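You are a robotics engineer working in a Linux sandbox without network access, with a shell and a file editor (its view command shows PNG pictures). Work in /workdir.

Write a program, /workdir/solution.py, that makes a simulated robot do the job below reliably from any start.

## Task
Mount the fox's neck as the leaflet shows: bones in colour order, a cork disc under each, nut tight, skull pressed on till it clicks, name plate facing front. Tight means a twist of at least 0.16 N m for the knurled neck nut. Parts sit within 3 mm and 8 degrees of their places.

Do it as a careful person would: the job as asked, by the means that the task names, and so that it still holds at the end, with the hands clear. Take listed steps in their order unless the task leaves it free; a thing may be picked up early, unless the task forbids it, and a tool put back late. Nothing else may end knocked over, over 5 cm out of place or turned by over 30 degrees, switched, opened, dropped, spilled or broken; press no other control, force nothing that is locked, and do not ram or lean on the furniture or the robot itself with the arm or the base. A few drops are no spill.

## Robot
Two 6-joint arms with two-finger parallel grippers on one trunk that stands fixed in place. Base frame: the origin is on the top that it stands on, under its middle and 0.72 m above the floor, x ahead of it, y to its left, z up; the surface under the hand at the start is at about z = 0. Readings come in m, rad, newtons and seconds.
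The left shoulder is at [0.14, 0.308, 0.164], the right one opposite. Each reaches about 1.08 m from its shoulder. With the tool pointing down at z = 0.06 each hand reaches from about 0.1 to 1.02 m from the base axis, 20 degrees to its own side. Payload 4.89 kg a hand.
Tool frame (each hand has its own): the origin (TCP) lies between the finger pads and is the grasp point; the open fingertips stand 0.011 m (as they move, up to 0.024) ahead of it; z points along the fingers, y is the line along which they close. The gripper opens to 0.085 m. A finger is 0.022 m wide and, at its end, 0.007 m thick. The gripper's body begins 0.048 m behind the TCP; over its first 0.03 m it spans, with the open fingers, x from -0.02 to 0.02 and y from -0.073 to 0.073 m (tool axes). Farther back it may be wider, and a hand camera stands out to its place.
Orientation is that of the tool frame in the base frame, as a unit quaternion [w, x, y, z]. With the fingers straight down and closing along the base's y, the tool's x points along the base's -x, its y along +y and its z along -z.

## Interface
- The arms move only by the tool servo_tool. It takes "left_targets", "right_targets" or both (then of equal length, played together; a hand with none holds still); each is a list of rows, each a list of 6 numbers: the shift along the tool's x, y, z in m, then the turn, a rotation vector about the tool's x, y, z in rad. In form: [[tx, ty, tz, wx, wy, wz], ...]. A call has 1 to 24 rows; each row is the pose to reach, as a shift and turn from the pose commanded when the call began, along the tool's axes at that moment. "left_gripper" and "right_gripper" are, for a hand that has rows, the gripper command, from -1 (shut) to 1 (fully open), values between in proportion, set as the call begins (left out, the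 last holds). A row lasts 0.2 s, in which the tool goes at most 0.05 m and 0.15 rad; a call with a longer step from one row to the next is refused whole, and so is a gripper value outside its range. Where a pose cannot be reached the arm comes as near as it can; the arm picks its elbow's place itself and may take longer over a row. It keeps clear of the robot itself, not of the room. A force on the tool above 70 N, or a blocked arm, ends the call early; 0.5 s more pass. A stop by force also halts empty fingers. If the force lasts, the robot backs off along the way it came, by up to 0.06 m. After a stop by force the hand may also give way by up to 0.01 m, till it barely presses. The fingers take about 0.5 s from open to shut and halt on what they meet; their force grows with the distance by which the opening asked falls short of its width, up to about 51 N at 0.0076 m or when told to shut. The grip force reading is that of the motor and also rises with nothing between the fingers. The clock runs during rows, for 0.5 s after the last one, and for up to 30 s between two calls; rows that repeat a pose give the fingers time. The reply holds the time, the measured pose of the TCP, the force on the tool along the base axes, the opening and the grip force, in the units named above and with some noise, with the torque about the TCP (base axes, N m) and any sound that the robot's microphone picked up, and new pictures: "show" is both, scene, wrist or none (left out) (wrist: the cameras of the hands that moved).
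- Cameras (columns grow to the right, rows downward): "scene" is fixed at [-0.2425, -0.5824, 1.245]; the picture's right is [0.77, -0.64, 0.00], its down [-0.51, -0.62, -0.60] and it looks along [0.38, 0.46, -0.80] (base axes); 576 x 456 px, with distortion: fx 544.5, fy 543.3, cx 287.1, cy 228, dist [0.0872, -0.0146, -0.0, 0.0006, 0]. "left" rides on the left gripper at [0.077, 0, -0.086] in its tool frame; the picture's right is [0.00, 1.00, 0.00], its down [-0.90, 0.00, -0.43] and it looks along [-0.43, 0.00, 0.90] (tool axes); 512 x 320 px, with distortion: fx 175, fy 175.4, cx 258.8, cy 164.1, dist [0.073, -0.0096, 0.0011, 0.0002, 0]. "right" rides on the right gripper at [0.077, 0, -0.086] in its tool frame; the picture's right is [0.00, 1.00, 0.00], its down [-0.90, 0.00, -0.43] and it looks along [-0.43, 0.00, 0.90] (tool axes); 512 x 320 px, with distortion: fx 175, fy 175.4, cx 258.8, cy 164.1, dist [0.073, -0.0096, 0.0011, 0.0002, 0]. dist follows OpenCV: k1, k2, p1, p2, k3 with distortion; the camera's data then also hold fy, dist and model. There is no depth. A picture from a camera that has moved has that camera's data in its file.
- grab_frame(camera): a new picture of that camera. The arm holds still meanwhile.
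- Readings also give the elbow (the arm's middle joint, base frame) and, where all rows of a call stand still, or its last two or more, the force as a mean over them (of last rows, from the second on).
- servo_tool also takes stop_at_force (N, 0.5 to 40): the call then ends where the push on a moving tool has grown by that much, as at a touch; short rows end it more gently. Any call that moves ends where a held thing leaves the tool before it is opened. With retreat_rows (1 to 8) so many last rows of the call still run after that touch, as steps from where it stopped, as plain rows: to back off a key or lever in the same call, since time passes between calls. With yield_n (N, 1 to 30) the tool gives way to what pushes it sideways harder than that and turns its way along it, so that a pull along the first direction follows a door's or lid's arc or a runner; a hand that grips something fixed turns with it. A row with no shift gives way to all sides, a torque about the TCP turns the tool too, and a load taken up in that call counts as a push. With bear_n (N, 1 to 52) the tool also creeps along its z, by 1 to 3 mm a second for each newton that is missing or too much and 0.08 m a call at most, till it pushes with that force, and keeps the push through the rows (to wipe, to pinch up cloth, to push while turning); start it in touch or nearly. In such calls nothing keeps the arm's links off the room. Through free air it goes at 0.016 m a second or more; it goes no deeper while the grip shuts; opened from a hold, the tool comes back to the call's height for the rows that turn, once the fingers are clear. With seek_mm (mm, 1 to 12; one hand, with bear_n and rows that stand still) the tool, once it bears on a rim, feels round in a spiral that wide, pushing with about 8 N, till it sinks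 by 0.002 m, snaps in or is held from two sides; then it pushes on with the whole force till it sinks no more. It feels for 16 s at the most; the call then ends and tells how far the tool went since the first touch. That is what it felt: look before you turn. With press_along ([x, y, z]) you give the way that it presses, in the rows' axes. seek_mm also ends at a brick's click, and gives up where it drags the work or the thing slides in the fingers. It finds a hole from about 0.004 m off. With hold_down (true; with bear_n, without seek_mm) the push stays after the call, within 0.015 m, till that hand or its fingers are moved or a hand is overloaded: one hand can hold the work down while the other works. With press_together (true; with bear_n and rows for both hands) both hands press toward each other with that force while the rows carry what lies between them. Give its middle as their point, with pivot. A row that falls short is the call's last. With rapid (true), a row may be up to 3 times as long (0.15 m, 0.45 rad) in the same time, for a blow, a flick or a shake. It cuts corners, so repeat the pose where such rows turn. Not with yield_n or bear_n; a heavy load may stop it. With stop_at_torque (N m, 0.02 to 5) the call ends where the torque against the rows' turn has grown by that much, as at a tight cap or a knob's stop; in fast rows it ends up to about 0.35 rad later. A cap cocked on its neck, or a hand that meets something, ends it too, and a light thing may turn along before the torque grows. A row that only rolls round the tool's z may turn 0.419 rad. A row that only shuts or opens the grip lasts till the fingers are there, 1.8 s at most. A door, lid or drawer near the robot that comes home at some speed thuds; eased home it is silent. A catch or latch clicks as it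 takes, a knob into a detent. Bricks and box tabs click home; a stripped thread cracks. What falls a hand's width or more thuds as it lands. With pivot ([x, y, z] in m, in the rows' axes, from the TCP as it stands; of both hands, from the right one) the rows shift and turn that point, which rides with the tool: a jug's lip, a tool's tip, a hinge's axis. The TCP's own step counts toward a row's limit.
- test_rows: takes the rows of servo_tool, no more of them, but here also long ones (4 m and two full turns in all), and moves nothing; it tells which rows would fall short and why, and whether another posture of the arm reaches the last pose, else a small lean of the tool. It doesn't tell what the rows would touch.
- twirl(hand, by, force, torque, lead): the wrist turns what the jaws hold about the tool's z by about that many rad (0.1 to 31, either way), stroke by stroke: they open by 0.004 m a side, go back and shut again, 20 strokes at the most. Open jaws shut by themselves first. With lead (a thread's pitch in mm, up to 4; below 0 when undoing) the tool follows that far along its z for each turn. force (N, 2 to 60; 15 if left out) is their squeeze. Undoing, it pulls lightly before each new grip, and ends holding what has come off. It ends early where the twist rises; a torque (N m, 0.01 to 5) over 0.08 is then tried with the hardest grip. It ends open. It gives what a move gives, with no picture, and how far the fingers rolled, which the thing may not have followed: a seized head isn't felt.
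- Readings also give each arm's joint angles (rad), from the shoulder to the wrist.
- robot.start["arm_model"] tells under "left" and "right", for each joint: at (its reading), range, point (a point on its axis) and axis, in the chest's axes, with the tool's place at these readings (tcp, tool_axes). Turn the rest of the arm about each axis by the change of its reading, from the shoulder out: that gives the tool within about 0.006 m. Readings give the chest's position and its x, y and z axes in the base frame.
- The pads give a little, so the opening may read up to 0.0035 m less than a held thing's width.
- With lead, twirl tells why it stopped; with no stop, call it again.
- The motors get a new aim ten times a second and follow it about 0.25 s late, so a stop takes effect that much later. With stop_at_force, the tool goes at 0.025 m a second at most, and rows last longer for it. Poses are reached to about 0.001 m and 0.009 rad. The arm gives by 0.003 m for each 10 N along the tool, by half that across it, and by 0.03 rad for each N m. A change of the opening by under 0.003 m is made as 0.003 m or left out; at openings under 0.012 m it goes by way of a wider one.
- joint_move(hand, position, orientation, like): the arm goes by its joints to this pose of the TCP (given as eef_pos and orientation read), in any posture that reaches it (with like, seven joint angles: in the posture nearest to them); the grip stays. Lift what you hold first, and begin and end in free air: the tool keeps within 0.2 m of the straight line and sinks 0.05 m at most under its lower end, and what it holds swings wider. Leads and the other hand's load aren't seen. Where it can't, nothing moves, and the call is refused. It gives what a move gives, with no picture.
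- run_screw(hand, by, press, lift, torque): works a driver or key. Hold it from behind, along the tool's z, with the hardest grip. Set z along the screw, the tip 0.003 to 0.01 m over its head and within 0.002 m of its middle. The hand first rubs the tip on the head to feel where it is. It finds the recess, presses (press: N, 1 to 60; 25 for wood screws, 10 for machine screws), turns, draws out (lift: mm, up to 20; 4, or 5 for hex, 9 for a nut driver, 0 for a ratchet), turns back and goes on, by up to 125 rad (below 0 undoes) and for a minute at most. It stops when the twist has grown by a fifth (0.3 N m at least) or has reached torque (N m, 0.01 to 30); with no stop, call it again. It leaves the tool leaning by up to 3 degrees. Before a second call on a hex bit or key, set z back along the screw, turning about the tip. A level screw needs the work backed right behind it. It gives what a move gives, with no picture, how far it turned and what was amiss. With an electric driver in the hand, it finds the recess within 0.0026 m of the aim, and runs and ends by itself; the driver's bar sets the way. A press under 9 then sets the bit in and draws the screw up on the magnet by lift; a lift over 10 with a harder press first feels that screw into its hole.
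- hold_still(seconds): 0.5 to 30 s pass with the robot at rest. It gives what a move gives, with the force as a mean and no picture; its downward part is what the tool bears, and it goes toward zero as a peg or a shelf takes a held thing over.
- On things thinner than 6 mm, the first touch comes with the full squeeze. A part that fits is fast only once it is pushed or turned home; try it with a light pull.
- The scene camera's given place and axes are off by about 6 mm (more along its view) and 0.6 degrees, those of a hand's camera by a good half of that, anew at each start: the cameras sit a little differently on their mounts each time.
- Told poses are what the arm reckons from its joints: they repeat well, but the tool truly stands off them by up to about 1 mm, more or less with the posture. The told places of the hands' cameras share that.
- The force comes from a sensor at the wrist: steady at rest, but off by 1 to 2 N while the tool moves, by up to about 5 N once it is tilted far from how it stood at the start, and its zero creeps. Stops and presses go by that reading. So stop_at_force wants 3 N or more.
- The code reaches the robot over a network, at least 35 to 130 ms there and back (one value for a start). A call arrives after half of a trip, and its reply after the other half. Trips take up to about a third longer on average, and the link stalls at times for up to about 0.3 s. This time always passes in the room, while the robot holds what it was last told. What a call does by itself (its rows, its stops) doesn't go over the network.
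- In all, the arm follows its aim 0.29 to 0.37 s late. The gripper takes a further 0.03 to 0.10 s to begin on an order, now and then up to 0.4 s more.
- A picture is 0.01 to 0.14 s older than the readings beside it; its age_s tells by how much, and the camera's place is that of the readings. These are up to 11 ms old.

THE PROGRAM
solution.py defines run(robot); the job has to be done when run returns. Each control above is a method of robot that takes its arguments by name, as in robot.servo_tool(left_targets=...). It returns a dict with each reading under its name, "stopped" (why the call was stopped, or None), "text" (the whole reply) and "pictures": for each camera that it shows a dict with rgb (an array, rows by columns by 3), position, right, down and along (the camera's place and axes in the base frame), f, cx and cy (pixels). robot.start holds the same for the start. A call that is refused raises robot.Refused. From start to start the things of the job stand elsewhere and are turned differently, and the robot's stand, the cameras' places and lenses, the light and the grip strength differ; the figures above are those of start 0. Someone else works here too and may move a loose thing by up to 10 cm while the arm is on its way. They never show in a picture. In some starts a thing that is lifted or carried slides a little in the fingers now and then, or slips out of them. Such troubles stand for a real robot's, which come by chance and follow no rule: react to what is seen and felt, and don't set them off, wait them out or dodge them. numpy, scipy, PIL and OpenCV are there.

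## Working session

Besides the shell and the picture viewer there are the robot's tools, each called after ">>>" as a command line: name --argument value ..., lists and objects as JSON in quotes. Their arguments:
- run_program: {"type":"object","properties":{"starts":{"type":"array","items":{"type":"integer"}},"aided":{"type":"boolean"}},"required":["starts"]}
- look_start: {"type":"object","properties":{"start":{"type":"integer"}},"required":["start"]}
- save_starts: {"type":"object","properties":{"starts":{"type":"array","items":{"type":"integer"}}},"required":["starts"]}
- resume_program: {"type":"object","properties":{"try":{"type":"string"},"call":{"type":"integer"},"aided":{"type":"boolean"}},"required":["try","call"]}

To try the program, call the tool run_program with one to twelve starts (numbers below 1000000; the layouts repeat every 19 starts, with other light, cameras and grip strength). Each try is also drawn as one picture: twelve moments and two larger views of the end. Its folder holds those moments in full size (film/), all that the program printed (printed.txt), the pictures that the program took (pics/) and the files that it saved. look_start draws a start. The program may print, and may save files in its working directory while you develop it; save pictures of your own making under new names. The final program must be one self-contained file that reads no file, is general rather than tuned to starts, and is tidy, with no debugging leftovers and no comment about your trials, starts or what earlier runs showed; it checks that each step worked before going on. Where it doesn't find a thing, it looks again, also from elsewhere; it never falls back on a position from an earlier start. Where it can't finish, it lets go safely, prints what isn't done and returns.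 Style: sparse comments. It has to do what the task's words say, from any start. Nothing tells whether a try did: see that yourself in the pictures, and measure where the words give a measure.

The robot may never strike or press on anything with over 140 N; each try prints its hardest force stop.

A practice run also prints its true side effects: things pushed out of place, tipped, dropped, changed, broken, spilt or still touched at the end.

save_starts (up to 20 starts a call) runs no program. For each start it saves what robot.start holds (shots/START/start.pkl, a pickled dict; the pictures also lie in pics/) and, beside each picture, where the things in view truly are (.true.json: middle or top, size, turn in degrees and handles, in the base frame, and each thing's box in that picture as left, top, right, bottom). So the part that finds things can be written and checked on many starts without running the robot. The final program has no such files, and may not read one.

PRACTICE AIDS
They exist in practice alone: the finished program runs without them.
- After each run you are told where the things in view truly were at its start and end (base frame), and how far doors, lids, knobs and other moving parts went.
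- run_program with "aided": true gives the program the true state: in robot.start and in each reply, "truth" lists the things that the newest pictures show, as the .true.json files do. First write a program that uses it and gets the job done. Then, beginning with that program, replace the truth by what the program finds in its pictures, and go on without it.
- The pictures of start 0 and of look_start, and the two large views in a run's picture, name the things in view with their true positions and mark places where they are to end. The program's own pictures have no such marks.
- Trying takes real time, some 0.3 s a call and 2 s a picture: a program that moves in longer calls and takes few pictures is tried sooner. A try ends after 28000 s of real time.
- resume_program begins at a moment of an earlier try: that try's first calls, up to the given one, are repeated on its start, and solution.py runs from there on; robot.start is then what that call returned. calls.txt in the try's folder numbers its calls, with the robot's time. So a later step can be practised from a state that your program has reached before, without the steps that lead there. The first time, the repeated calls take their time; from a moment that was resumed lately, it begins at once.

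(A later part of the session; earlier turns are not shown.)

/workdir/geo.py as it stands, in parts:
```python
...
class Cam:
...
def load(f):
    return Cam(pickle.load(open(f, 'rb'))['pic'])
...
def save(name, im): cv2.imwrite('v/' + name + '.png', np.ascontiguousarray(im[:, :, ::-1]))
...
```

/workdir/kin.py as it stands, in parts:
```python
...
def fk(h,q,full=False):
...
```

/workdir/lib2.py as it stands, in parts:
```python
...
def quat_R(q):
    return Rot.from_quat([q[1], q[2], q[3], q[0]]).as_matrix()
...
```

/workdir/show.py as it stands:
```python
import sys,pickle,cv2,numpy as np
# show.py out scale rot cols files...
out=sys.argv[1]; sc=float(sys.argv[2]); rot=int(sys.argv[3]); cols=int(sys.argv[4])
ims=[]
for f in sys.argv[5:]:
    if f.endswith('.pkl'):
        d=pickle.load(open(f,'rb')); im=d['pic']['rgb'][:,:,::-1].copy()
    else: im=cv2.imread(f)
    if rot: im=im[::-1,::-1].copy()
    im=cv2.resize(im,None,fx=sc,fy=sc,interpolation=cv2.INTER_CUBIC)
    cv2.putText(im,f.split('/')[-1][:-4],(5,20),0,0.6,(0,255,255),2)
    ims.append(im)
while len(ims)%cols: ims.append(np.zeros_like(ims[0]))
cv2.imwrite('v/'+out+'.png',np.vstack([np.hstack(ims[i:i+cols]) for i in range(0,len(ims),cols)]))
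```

View /workdir/v/a.png

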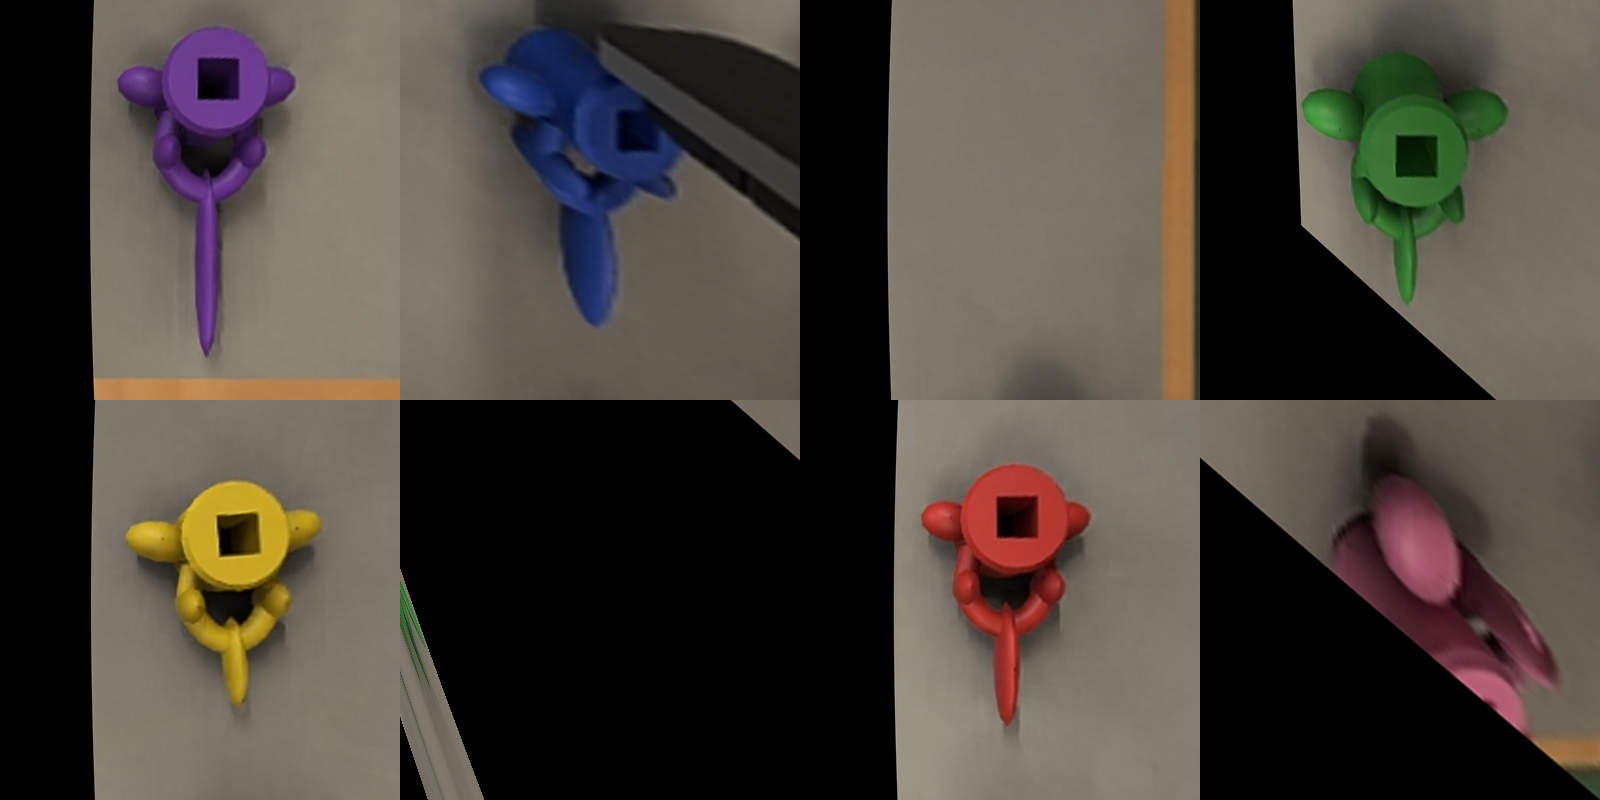

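View /workdir/v/b.png

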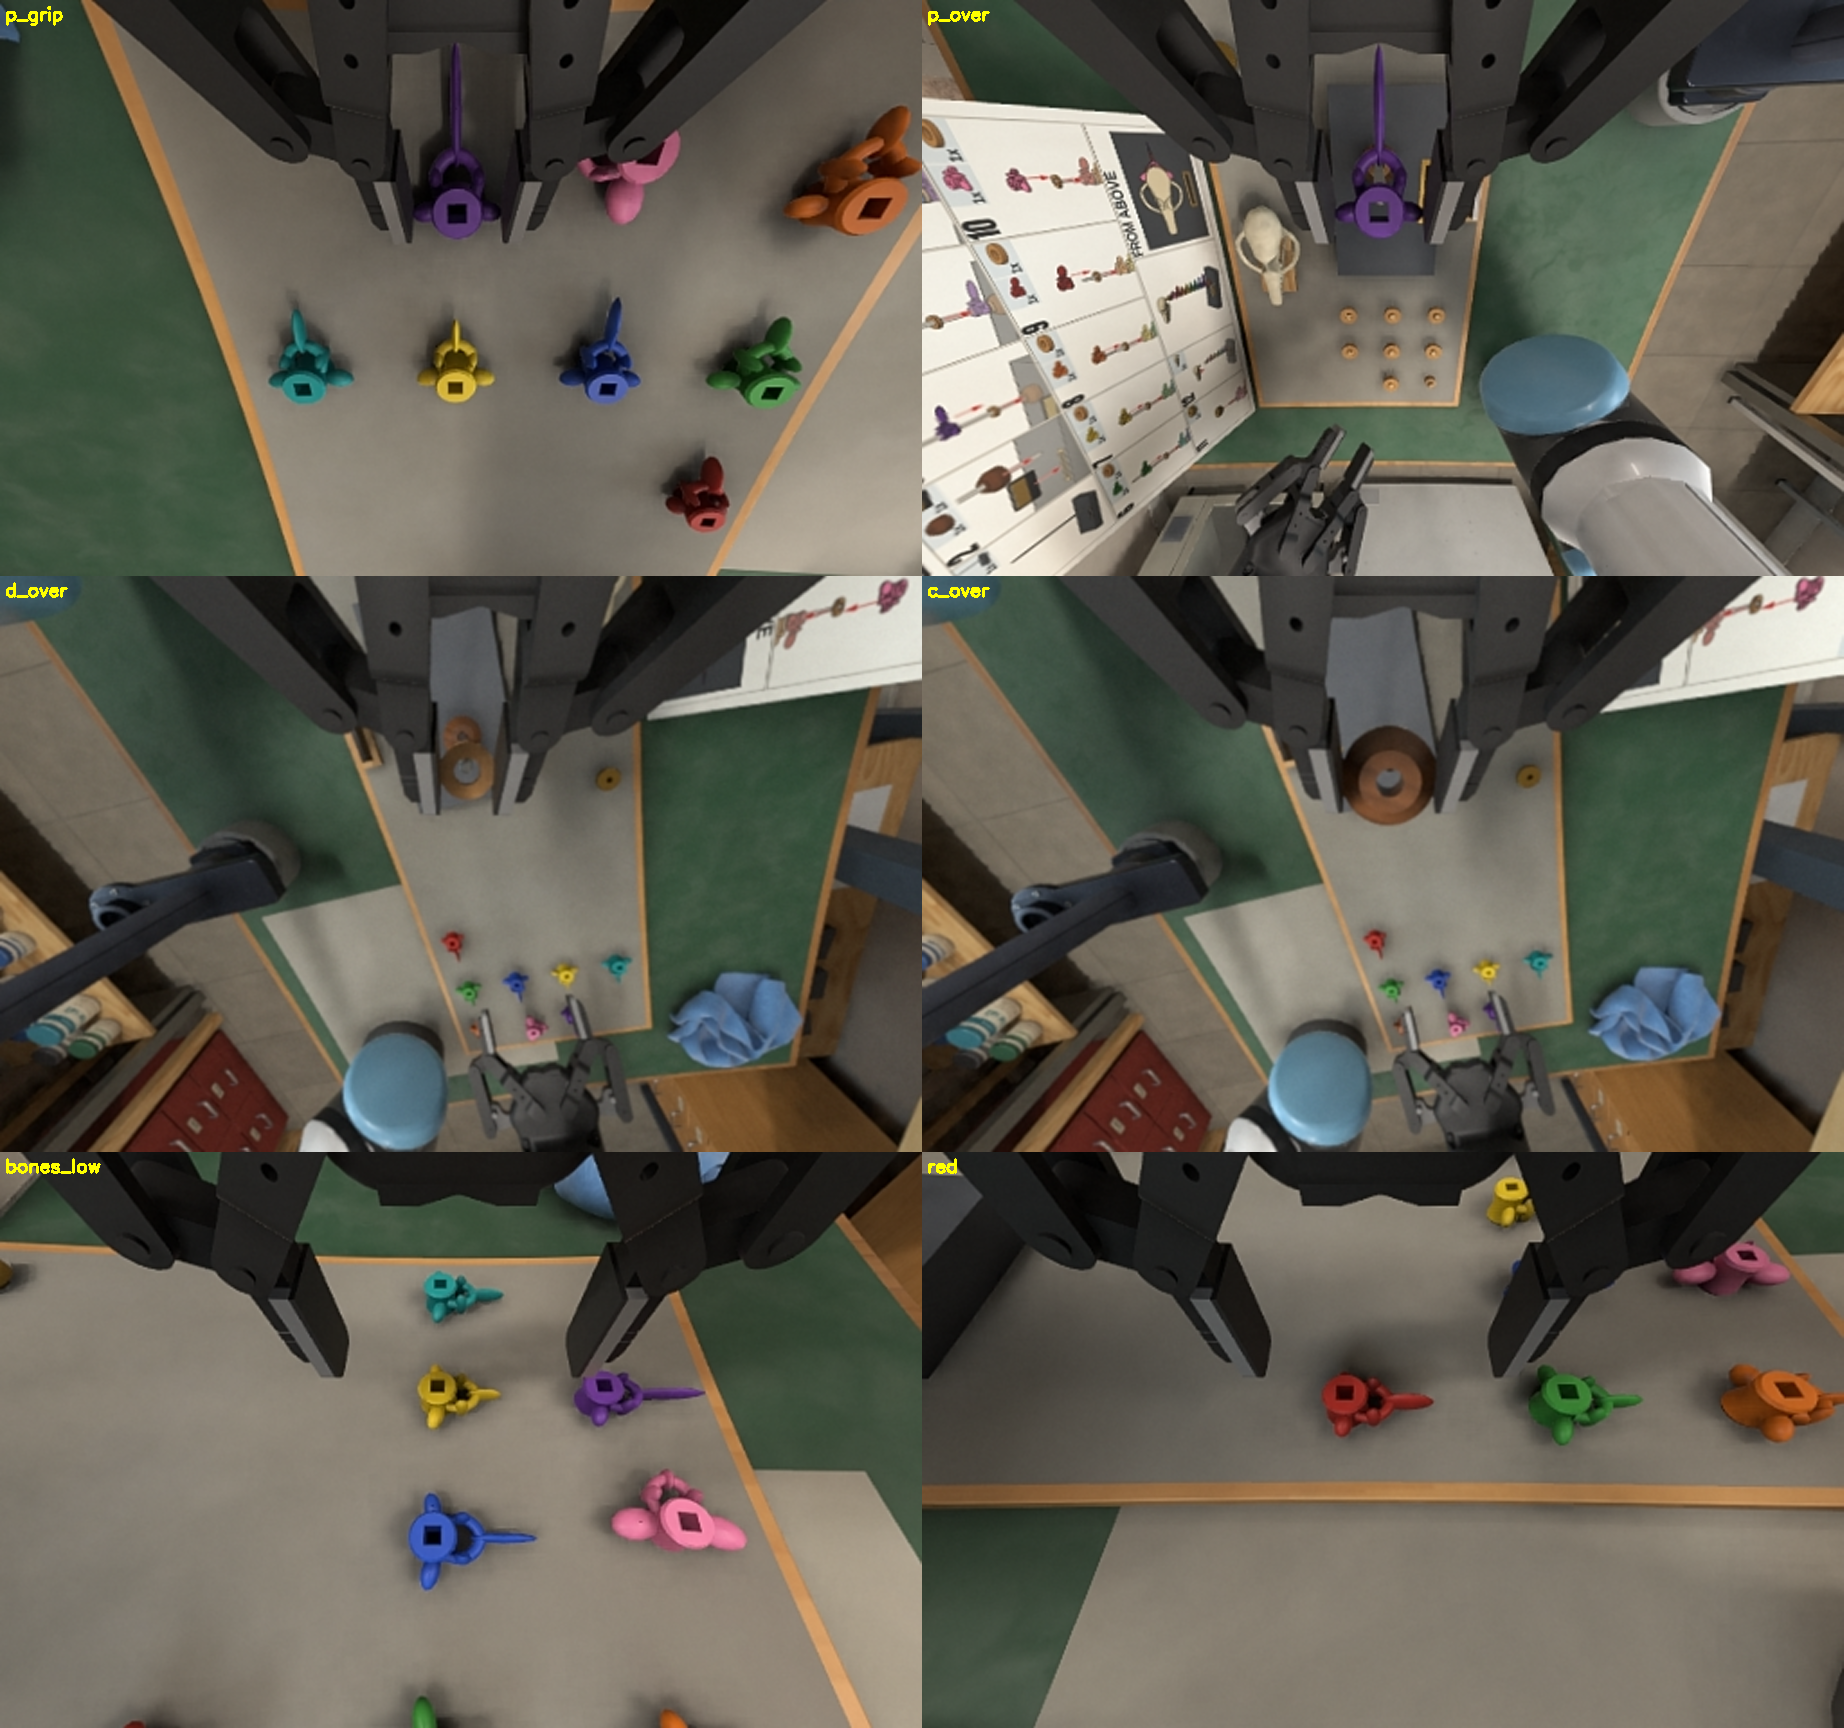

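```bash
cd /workdir && cat > t.py <<'E'
from geo import *
import kin, glob
for s in range(19):
    S=pickle.load(open(f'shots/{s}/start.pkl','rb'))
    out=[]
    for h in ['left','right']:
        c=Cam(S['pictures'][h]); p=np.array(S[h+'_eef_pos']); R=quat_R(S[h+'_orientation'])
        out.append(f"{R.T@(c.p-p)} {(R.T@c.R)[:,2]} f{c.K[0,0]:.1f} {c.K[0,2]:.0f} {c.K[1,2]:.0f} p{np.round(p,2)}")
    print(s,*out)
S=pickle.load(open('shots/0/start.pkl','rb'))
print(S.keys()); print(S['arm_model']); print({k:v for k,v in S['pictures']['left'].items() if k!='rgb'})
for f in sorted(glob.glob('runs/006_start0/*.pkl'))[::3]:
    D=pickle.load(open(f,'rb'))['last']
    for h in ['left','right']:
        q=np.array(D[h+'_joint angles'])[kin.J]; P,T=kin.fk(h,q)
        print(f[-12:],h,q,(P-D[h+'_eef_pos'])*1000, Rot.from_matrix(T@quat_R(D[h+'_orientation']).T).as_rotvec())
E
python t.py; python show.py b 1.8 1 2 runs/003_start0/g_*.pkl
```

```text
0 [ 0.07639985  0.0001528  -0.0867    ] [-4.30112094e-01 -1.66124917e-04  9.02775476e-01] f175.0 259 164 p[0.44 0.53 0.34] [ 0.07602845  0.0004     -0.08585223] [-4.28690320e-01  4.49250900e-04  9.03451387e-01] f175.0 259 164 p[0.56 0.01 0.31]
1 [ 0.0765  0.0004 -0.0867] [-4.30938839e-01  4.79667085e-04  9.02381010e-01] f175.0 259 164 p[0.5  0.59 0.3 ] [ 0.0759279   0.00035203 -0.08585203] [-4.30468357e-01 -3.67567173e-04  9.02605594e-01] f175.0 259 164 p[0.47 0.04 0.27]
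2 [ 0.0763  0.0005 -0.0867] [-4.31182948e-01  4.21567933e-04  9.02264422e-01] f175.0 259 164 p[0.53 0.59 0.27] [ 0.0762  0.0003 -0.0855] [-4.30818439e-01 -4.79609380e-05  9.02438624e-01] f175.0 259 164 p[0.47 0.09 0.26]
3 [ 0.07609947  0.0004258  -0.08679947] [-4.30314448e-01 -7.31374828e-04  9.02678759e-01] f175.0 259 164 p[0.31 0.79 0.29] [ 0.0761  0.0005 -0.0855] [-4.30496215e-01 -2.24987857e-04  9.02592354e-01] f175.0 259 164 p[0.47 0.07 0.26]
4 [ 0.0763  0.0006 -0.0869] [-4.29203971e-01 -4.17783014e-04  9.03207494e-01] f175.0 259 164 p[0.44 0.54 0.27] [ 0.07598896  0.00046608 -0.0857564 ] [-4.28957568e-01 -3.68226504e-04  9.03324565e-01] f175.0 259 164 p[0.47 0.09 0.33]
5 [ 0.07609942  0.0002786  -0.08680058] [-0.43041626  0.00144224  0.90262936] f175.0 259 164 p[0.39 0.58 0.3 ] [ 0.076   0.0004 -0.0857] [-4.31101550e-01  8.04032749e-04  9.02303057e-01] f175.0 259 164 p[0.38 0.06 0.29]
6 [ 0.0762  0.0007 -0.0867] [-4.28679549e-01  7.87407095e-04  9.03456266e-01] f175.0 259 164 p[0.43 0.51 0.29] [ 0.07607247  0.00041967 -0.08574721] [-0.42890674  0.00116965  0.90334802] f175.0 259 164 p[0.47 0.09 0.28]
7 [ 0.0761      0.0004266  -0.08670103] [-0.43118278  0.00148805  0.90226337] f175.0 259 164 p[0.33 0.49 0.34] [ 0.07600042  0.0002188  -0.08539958] [-4.31505284e-01  5.16651488e-04  9.02110261e-01] f175.0 259 164 p[0.47 0.03 0.29]
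8 [ 0.07637345  0.0003     -0.08664743] [-4.32381852e-01  6.09668157e-04  9.01690392e-01] f175.0 259 164 p[0.5  0.52 0.32] [ 0.0761  0.0006 -0.0854] [-0.43150491  0.00099421  0.90211004] f175.0 259 164 p[0.56 0.01 0.3 ]
9 [ 0.0763  0.0004 -0.0867] [-4.29770515e-01  4.23550134e-04  9.02938052e-01] f175.0 259 164 p[0.31 0.79 0.28] [ 0.0759  0.0003 -0.0855] [-4.29607331e-01  5.88010012e-04  9.03015612e-01] f175.0 259 164 p[0.47 0.09 0.35]
10 [ 7.61270476e-02  1.00000000e-04 -8.65524270e-02] [-0.43058878  0.00090268  0.90254778] f175.0 259 164 p[0.49 0.55 0.29] [ 0.07582865  0.0005     -0.08575183] [-4.29618490e-01  1.96516152e-06  9.03010495e-01] f175.0 259 164 p[0.39 0.04 0.36]
11 [ 0.0763  0.0002 -0.0867] [-4.30496405e-01  3.56201659e-04  9.02592222e-01] f175.0 259 164 p[0.41 0.49 0.33] [ 0.0761297   0.00044757 -0.08575243] [-4.29781354e-01 -6.33615120e-05  9.02932989e-01] f175.0 259 164 p[0.47 0.02 0.29]
12 [ 0.0762  0.0004 -0.0867] [-0.42977019  0.00129916  0.90293737] f175.0 259 164 p[0.32 0.79 0.27] [ 0.0763  0.0004 -0.0857] [-0.43021231  0.00219847  0.90272506] f175.0 259 164 p[0.38 0.05 0.3 ]
13 [ 0.0762  0.0006 -0.0867] [-0.43057863  0.00103446  0.90255248] f175.0 259 164 p[0.53 0.6  0.34] [ 0.0761699   0.00035217 -0.08514783] [-4.30929344e-01  7.20203067e-04  9.02385384e-01] f175.0 259 164 p[0.47 0.05 0.29]
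14 [ 0.0761  0.0003 -0.0867] [-4.30496319e-01 -1.38178659e-04  9.02592322e-01] f175.0 259 164 p[0.47 0.49 0.3 ] [ 0.0762725   0.00054763 -0.08554763] [-4.30283780e-01  1.73094236e-06  9.02693674e-01] f175.0 259 164 p[0.47 0.04 0.26]
15 [ 0.07640067  0.0001746  -0.08630067] [-0.43150308  0.0021799   0.90210883] f175.0 259 164 p[0.47 0.56 0.35] [ 0.07620133  0.0002668  -0.08579933] [-4.31403509e-01  4.20448367e-04  9.02158986e-01] f175.0 259 164 p[0.48 0.   0.27]
16 [ 0.076   0.0005 -0.0869] [-0.42968739  0.00156719  0.90297635] f175.0 259 164 p[0.37 0.5  0.33] [ 0.07610082  0.0004194  -0.08579918] [-0.43077409  0.00177566  0.90245805] f175.0 259 164 p[0.39 0.03 0.36]
17 [ 0.07620085  0.0003476  -0.0867    ] [-4.30576211e-01 -1.88228803e-04  9.02554204e-01] f175.0 259 164 p[0.52 0.59 0.27] [ 0.07622825  0.00032825 -0.08595346] [-4.29498810e-01 -5.23537137e-04  9.03067272e-01] f175.0 259 164 p[0.48 0.01 0.26]
18 [ 0.07617345  0.00022655 -0.08664845] [-4.30485285e-01 -5.16074656e-04  9.02597448e-01] f175.0 259 164 p[0.43 0.5  0.31] [ 0.0762  0.0004 -0.0857] [-4.30616537e-01 -2.98656417e-04  9.02534935e-01] f175.0 259 164 p[0.39 0.05 0.31]
dict_keys(['stopped', 'text', 'time_s', 'left_eef_pos', 'left_orientation', 'left_contact_force', 'left_wrist_torque', 'left_gripper_width', 'left_grip_force', 'left_joint angles', 'left_elbow', 'right_eef_pos', 'right_orientation', 'right_contact_force', 'right_wrist_torque', 'right_gripper_width', 'right_grip_force', 'right_joint angles', 'right_elbow', 'chest position', 'chest axes', 'pictures', 'arm_model'])
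{'left': {'at': [-0.62029, -0.28466, 0.0, 1.83993, 1.55561, 1.57027, -0.61854], 'range': [[-2.96706, 2.96706], [-1.65806, 1.95477], [0.0, 0.0], [0.03491, 2.86234], [-1.15192, 4.76475], [-2.96706, 2.96706], [-3.05433, 3.05433]], 'point': [[0.06, 0.42, 0.0], [0.1402, 0.3077, 0.0], [0.1402, 0.3077, 0.0], [-0.033, 0.3449, 0.4079], [0.2859, 0.5728, 0.414], [0.3597, 0.4694, 0.414], [0.4411, 0.5275, 0.3141]], 'axis': [[0.0, 0.0, -1.0], [-0.5813, 0.8137, 0.0], [0.0, 0.0, 0.0], [-0.5813, 0.8137, 0.0], [0.5813, -0.8137, 0.0], [0.8137, 0.5813, 0.0003], [-0.0006, 0.0002, 1.0]], 'slides': [False, False, False, False, False, False, False], 'tcp': [0.4412, 0.5275, 0.172], 'tool_axes': [[-1.0, -0.0018, -0.0006], [-0.0018, 1.0, -0.0002], [0.0006, -0.0002, -1.0]]}, 'right': {'at': [0.50073, 0.36634, 0.0, 1.21545, 1.58301, 1.57097, 0.50039], 'range': [[-2.96706, 2.96706], [-1.65806, 1.95477], [0.0, 0.0], [0.03491, 2.86234], [-1.15192, 4.76475], [-2.96706, 2.96706], [-3.05433, 3.05433]], 'point': [[0.06, -0.42, 0.0], [-0.0062, -0.2989, 0.0], [-0.0062, -0.2989, 0.0], [0.1902, -0.3408, 0.3968], [0.5341, -0.1526, 0.3925], [0.4731, -0.0412, 0.3925], [0.5609, 0.0068, 0.2926]], 'axis': [[0.0, 0.0, 1.0], [-0.48, 0.8772, 0.0], [0.0, 0.0, 0.0], [-0.48, 0.8772, 0.0], [0.48, -0.8772, 0.0], [-0.8772, -0.48, -0.0011], [0.0011, 0.0004, -1.0]], 'slides': [False, False, False, False, False, False, False], 'tcp': [0.5611, 0.0069, 0.1505], 'tool_axes': [[-1.0, -0.0003, -0.0011], [-0.0003, 1.0, 0.0003], [0.0011, 0.0004, -1.0]]}}
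{'position': array([0.3649, 0.5277, 0.4227]), 'right': array([-0.0016,  1.    , -0.    ]), 'down': array([0.9027, 0.0015, 0.4301]), 'along': array([ 4.301e-01,  7.000e-04, -9.028e-01]), 'f': 175.0, 'cx': 258.8, 'cy': 164.1, 'fy': 175.4, 'dist': array([ 0.073 , -0.0096,  0.0011,  0.0002,  0.    ]), 'model': 'radial', 'age_s': 0.037}
t0/c_240.pkl left [ 0.061 -0.412  2.285  1.628  0.726  1.248] [-0.35488449  0.02670877 -0.15708947] [0.00024752 0.00101633 0.00178317]
t0/c_240.pkl right [-0.44  -0.609  2.604  1.52   0.81   0.939] [-0.42747617  0.29670274 -0.70130623] [-9.80688870e-05  2.59430285e-03  1.48246368e-03]
t0/c_out.pkl left [-0.096 -0.431  2.265  1.435  0.78   1.038] [0.20177852 0.21389705 0.37598491] [ 0.00228301 -0.0009483  -0.00070986]
t0/c_out.pkl right [-0.44  -0.609  2.604  1.522  0.81   0.939] [-0.06253799  0.02487804 -0.68353305] [-0.00095136  0.00078547  0.00148127]
0/c_seat.pkl left [ 0.061 -0.36   2.379  1.778  0.726  1.251] [-0.1167096  -0.2878754   0.08769701] [-0.00096225  0.00152703 -0.00196216]
0/c_seat.pkl right [-0.44  -0.609  2.604  1.52   0.81   0.939] [-0.42747617  0.29670274 -0.70130623] [-9.80688870e-05  2.59430285e-03  1.48246368e-03]
t0/d_240.pkl left [ 0.065 -0.407  2.285  1.639  0.73   1.265] [ 0.1284971   0.1552673  -0.23185294] [-0.00086371 -0.00100294  0.00107989]
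t0/d_240.pkl right [-0.44  -0.609  2.604  1.52   0.81   0.939] [-0.42747617  0.29670274 -0.70130623] [-9.80688870e-05  2.59430285e-03  1.48246368e-03]
t0/d_out.pkl left [-0.099 -0.194  2.525  1.923  0.778  1.025] [0.36704973 0.00113431 0.51547263] [0.00044543 0.0007903  0.00104524]
t0/d_out.pkl right [-0.44  -0.609  2.604  1.52   0.81   0.939] [-0.42747617  0.19670274 -0.70130623] [-9.80688870e-05  2.59430285e-03  1.48246368e-03]
0/d_seat.pkl left [ 6.300e-02 -2.000e-03  2.594e+00  2.349e+00  7.280e-01  1.260e+00] [-0.96089196 -0.04487289 -0.16422714] [ 0.00091018 -0.00046471 -0.00161943]
0/d_seat.pkl right [-0.44  -0.609  2.604  1.52   0.81   0.939] [-0.42747617  0.29670274 -0.70130623] [-9.80688870e-05  2.59430285e-03  1.48246368e-03]
0/p_grip.pkl left [-0.504 -0.049  2.122  1.229  1.344  0.194] [0.07808659 0.18887103 0.10176041] [-0.00015326  0.00025849 -0.00091214]
0/p_grip.pkl right [-0.866  0.077  2.499  1.84   1.056  0.504] [ 0.12720603 -0.49087949 -0.26857199] [-0.00136303  0.0003157   0.00014384]
t0/p_rel.pkl left [-0.504 -0.049  2.122  1.229  1.344  0.195] [0.07806314 0.18886814 0.10178202] [ 0.00037542  0.00080723 -0.00026454]
t0/p_rel.pkl right [ 0.548 -0.042  2.323  2.833  0.857  2.328] [0.32759974 0.3299884  0.80462686] [ 0.00308733 -0.0025207   0.00152572]
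```

View /workdir/v/b.png

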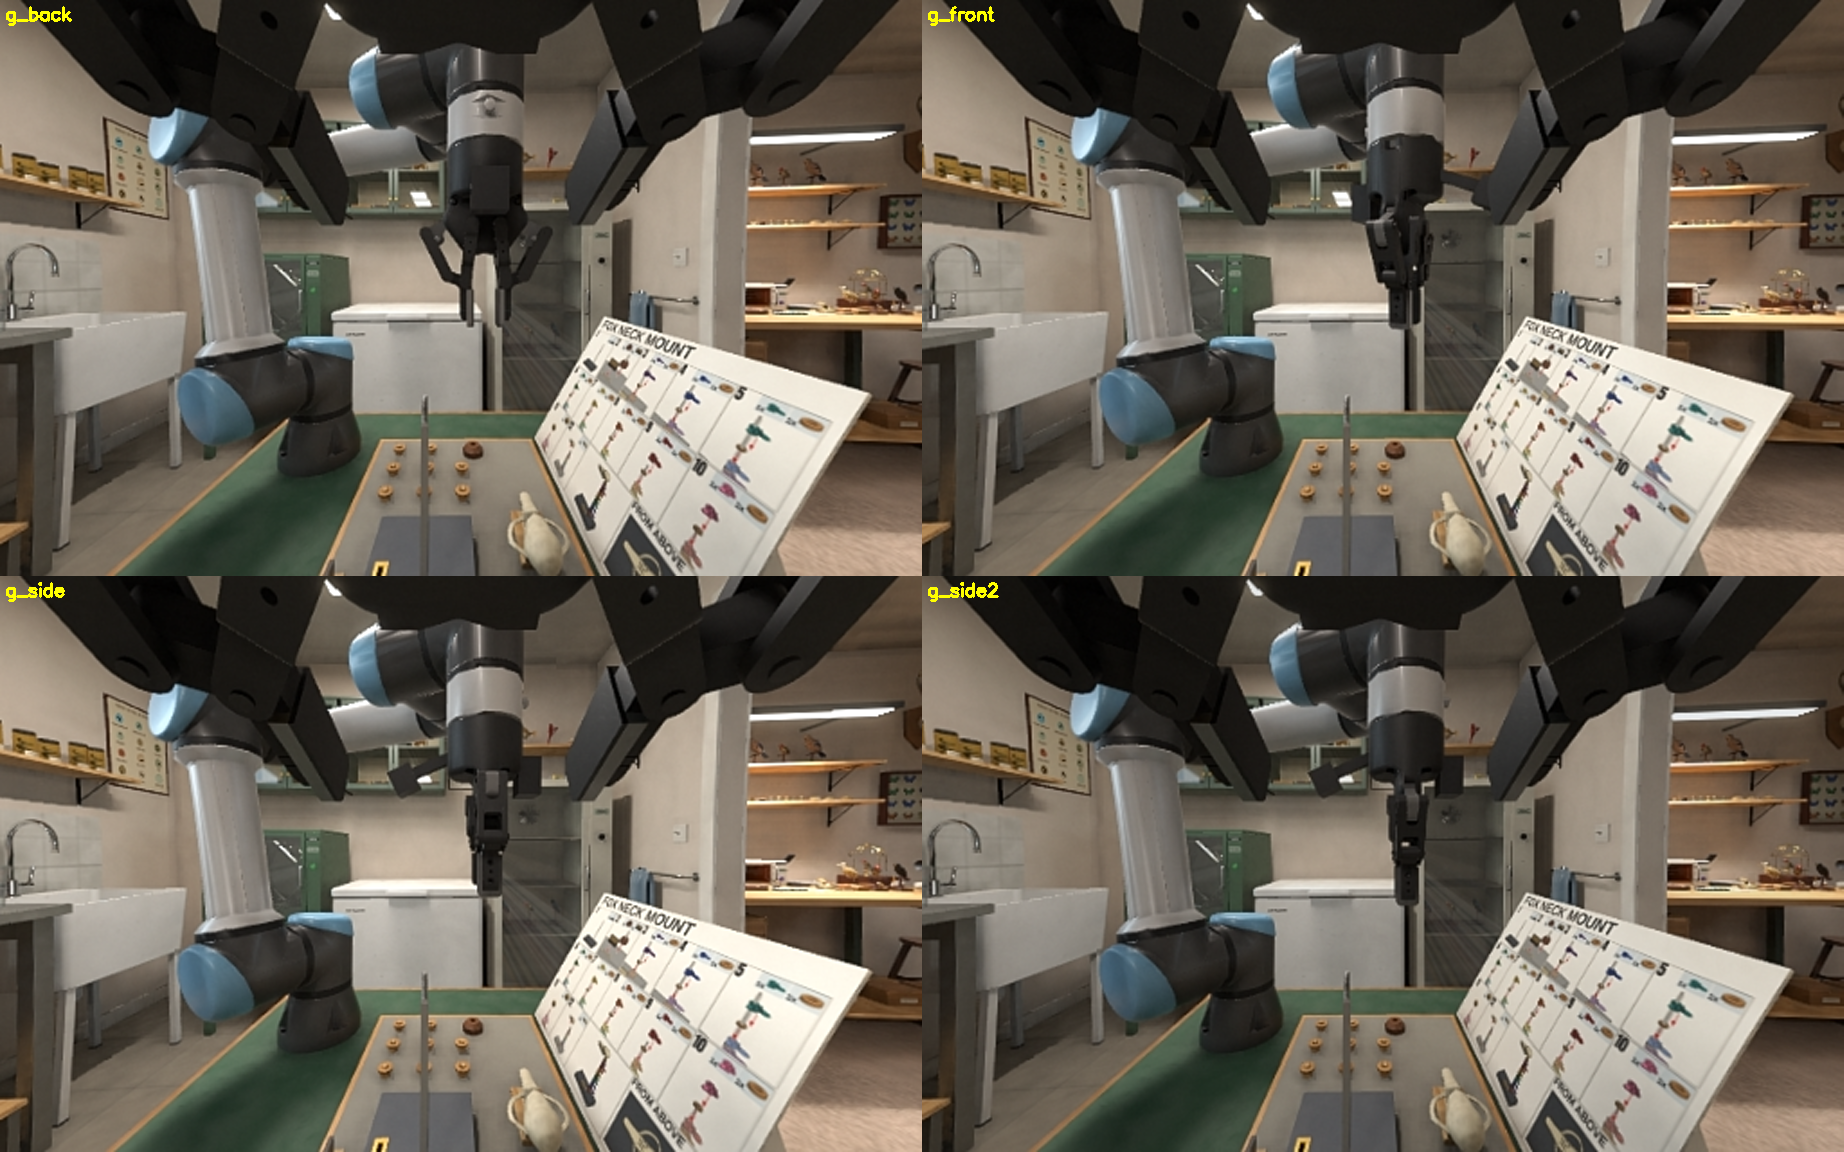

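```bash
cd /workdir && cat > t.py <<'E'
from geo import *
import kin, glob
for f in sorted(glob.glob('runs/006_start0/*.pkl'))[::2]+sorted(glob.glob('runs/008_start8/*.pkl'))[::2]+sorted(glob.glob('runs/002_start0/*.pkl'))[::2]:
    D=pickle.load(open(f,'rb')); c=Cam(D['pic']); S=D['last']
    h=min(['left','right'],key=lambda h:np.linalg.norm(c.p-S[h+'_eef_pos']))
    p=np.array(S[h+'_eef_pos']); R=quat_R(S[h+'_orientation'])
    N=np.array([[0,1,0],[-0.9027,0,-0.4303],[-0.4303,0,0.9027]]).T
    Rt=c.R@N.T
    print(f[5:],h,np.round(Rt.T@(c.p-p)*1000,1),np.round(Rot.from_matrix(R.T@Rt).as_rotvec()*1000,1), np.round((c.p-p-Rt@[0.077,0,-0.086])*1000,1))
ims=[]
for s in range(19):
    S=pickle.load(open(f'shots/{s}/start.pkl','rb'))
    im=S['pictures']['right']['rgb'][::-1,::-1][20:150,130:380]
    ims.append(cv2.resize(im,None,fx=1.8,fy=1.8,interpolation=cv2.INTER_CUBIC))
ims.append(ims[0]*0)
save('a',np.vstack([np.hstack(ims[i:i+4]) for i in range(0,20,4)]))
E
python t.py
```

```text
006_start0/c_240.pkl left [ 76.5   0.6 -86.5] [ 0.7  0.4 -1. ] [-0.4  0.8 -0.1]
006_start0/c_grip.pkl left [ 76.4   0.1 -86.9] [-1.4 -0.4 -0.3] [0.5 0.9 0.1]
006_start0/c_over.pkl left [ 76.4   0.5 -86.8] [-0.2  2.2 -1.1] [-0.3  1.1  0. ]
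006_start0/c_seat.pkl left [ 76.4   0.2 -86.7] [-2.5  1.   0.6] [ 0.1  1.  -0. ]
006_start0/d_150.pkl left [ 76.7   0.4 -86.6] [0.9 1.  0.1] [-0.2  0.7  0.1]
006_start0/d_above.pkl left [ 76.5   0.5 -86.4] [-0.9  0.5  0.4] [ 0.5  0.7 -0.1]
006_start0/d_out.pkl left [ 76.7   0.4 -87. ] [-1.3  0.  -0.9] [-0.1  1.   0.4]
006_start0/d_rel.pkl left [ 76.4   0.5 -86.5] [-0.4 -0.5 -0.5] [-0.3  0.9 -0.1]
006_start0/d_up.pkl left [ 76.6   0.7 -87. ] [-1.3  0.4 -0.8] [-0.4  1.1  0.3]
006_start0/p_grip.pkl right [ 76.1   0.1 -85.6] [ 1.1 -0.5  0.8] [ 0.1 -0.3 -1. ]
006_start0/p_over.pkl right [ 76.1   0.4 -85.2] [-1.   0.1  2.1] [ 0.4  0.  -1.2]
006_start0/p_seat.pkl right [ 76.2   0.3 -85.4] [-0.1  0.7  0.3] [ 0.3 -0.1 -1. ]
008_start8/n_done.pkl right [ 76.    0.3 -85.6] [-1.4 -1.   0.4] [ 1.   0.4 -0.4]
008_start8/n_grip.pkl right [ 75.8   0.4 -85.9] [-1.  -1.4 -0.2] [ 1.2  0.4 -0.1]
008_start8/n_over.pkl right [ 76.    0.2 -86. ] [-0.9 -1.3  0.1] [1.  0.2 0. ]
008_start8/n_tw0.pkl right [ 76.1   0.4 -85.7] [-1.1  0.5  0.3] [ 0.9  0.4 -0.3]
008_start8/n_tw2.pkl right [ 76.1   0.6 -85.8] [-2.9 -0.6 -0.1] [ 0.9  0.6 -0.2]
008_start8/push.pkl right [ 75.9   0.7 -85.6] [-2.8 -1.1  1.5] [ 1.1  0.7 -0.4]
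008_start8/s_grip.pkl left [ 76.5   0.5 -86.8] [-2.4  0.2  0. ] [ 0.5 -0.5  0.8]
008_start8/s_side.pkl right [ 76.3   0.3 -85.6] [ 0.1 -1.9 -2.5] [-0.3  0.8  0.3]
008_start8/s_under1.pkl right [ 75.9   0.4 -85.4] [-2.5 -2.2  0.5] [-0.4  1.   0.8]
008_start8/x3.pkl right [ 75.9   0.4 -85.9] [ 0.8 -0.3 -1. ] [-0.4  0.8  0.9]
002_start0/bones_low.pkl right [ 76.1   0.6 -85.6] [-0.1  1.4 -0.1] [ 0.9  0.6 -0.4]
002_start0/collar.pkl left [ 76.6   0.2 -86.5] [-1.5  1.1 -0.1] [0.4 0.2 0.5]
002_start0/leaf.pkl left [ 76.6   0.3 -86.6] [-0.1  0.1  0.4] [0.  0.3 0.7]
002_start0/leaf1.pkl left [ 76.6   0.3 -86.8] [-0.5  0.8 -0.2] [-0.   0.3  0.9]
002_start0/leaf3.pkl left [ 76.3   0.4 -86.5] [0.7 0.2 1.5] [0.3 0.4 0.7]
002_start0/leaf5.pkl left [ 76.5   0.3 -86.6] [-0.6  1.9  1.5] [0.2 0.3 0.8]
002_start0/plate.pkl left [ 76.    0.5 -86.4] [-0.1  0.1  1.7] [1.  0.5 0.4]
002_start0/rod.pkl right [ 76.1   0.4 -85.5] [-1.5  1.3 -0. ] [ 0.9  0.4 -0.5]
002_start0/skull.pkl left [ 76.5   0.5 -86.8] [-0.7  1.6  1.2] [0.5 0.5 0.8]
```

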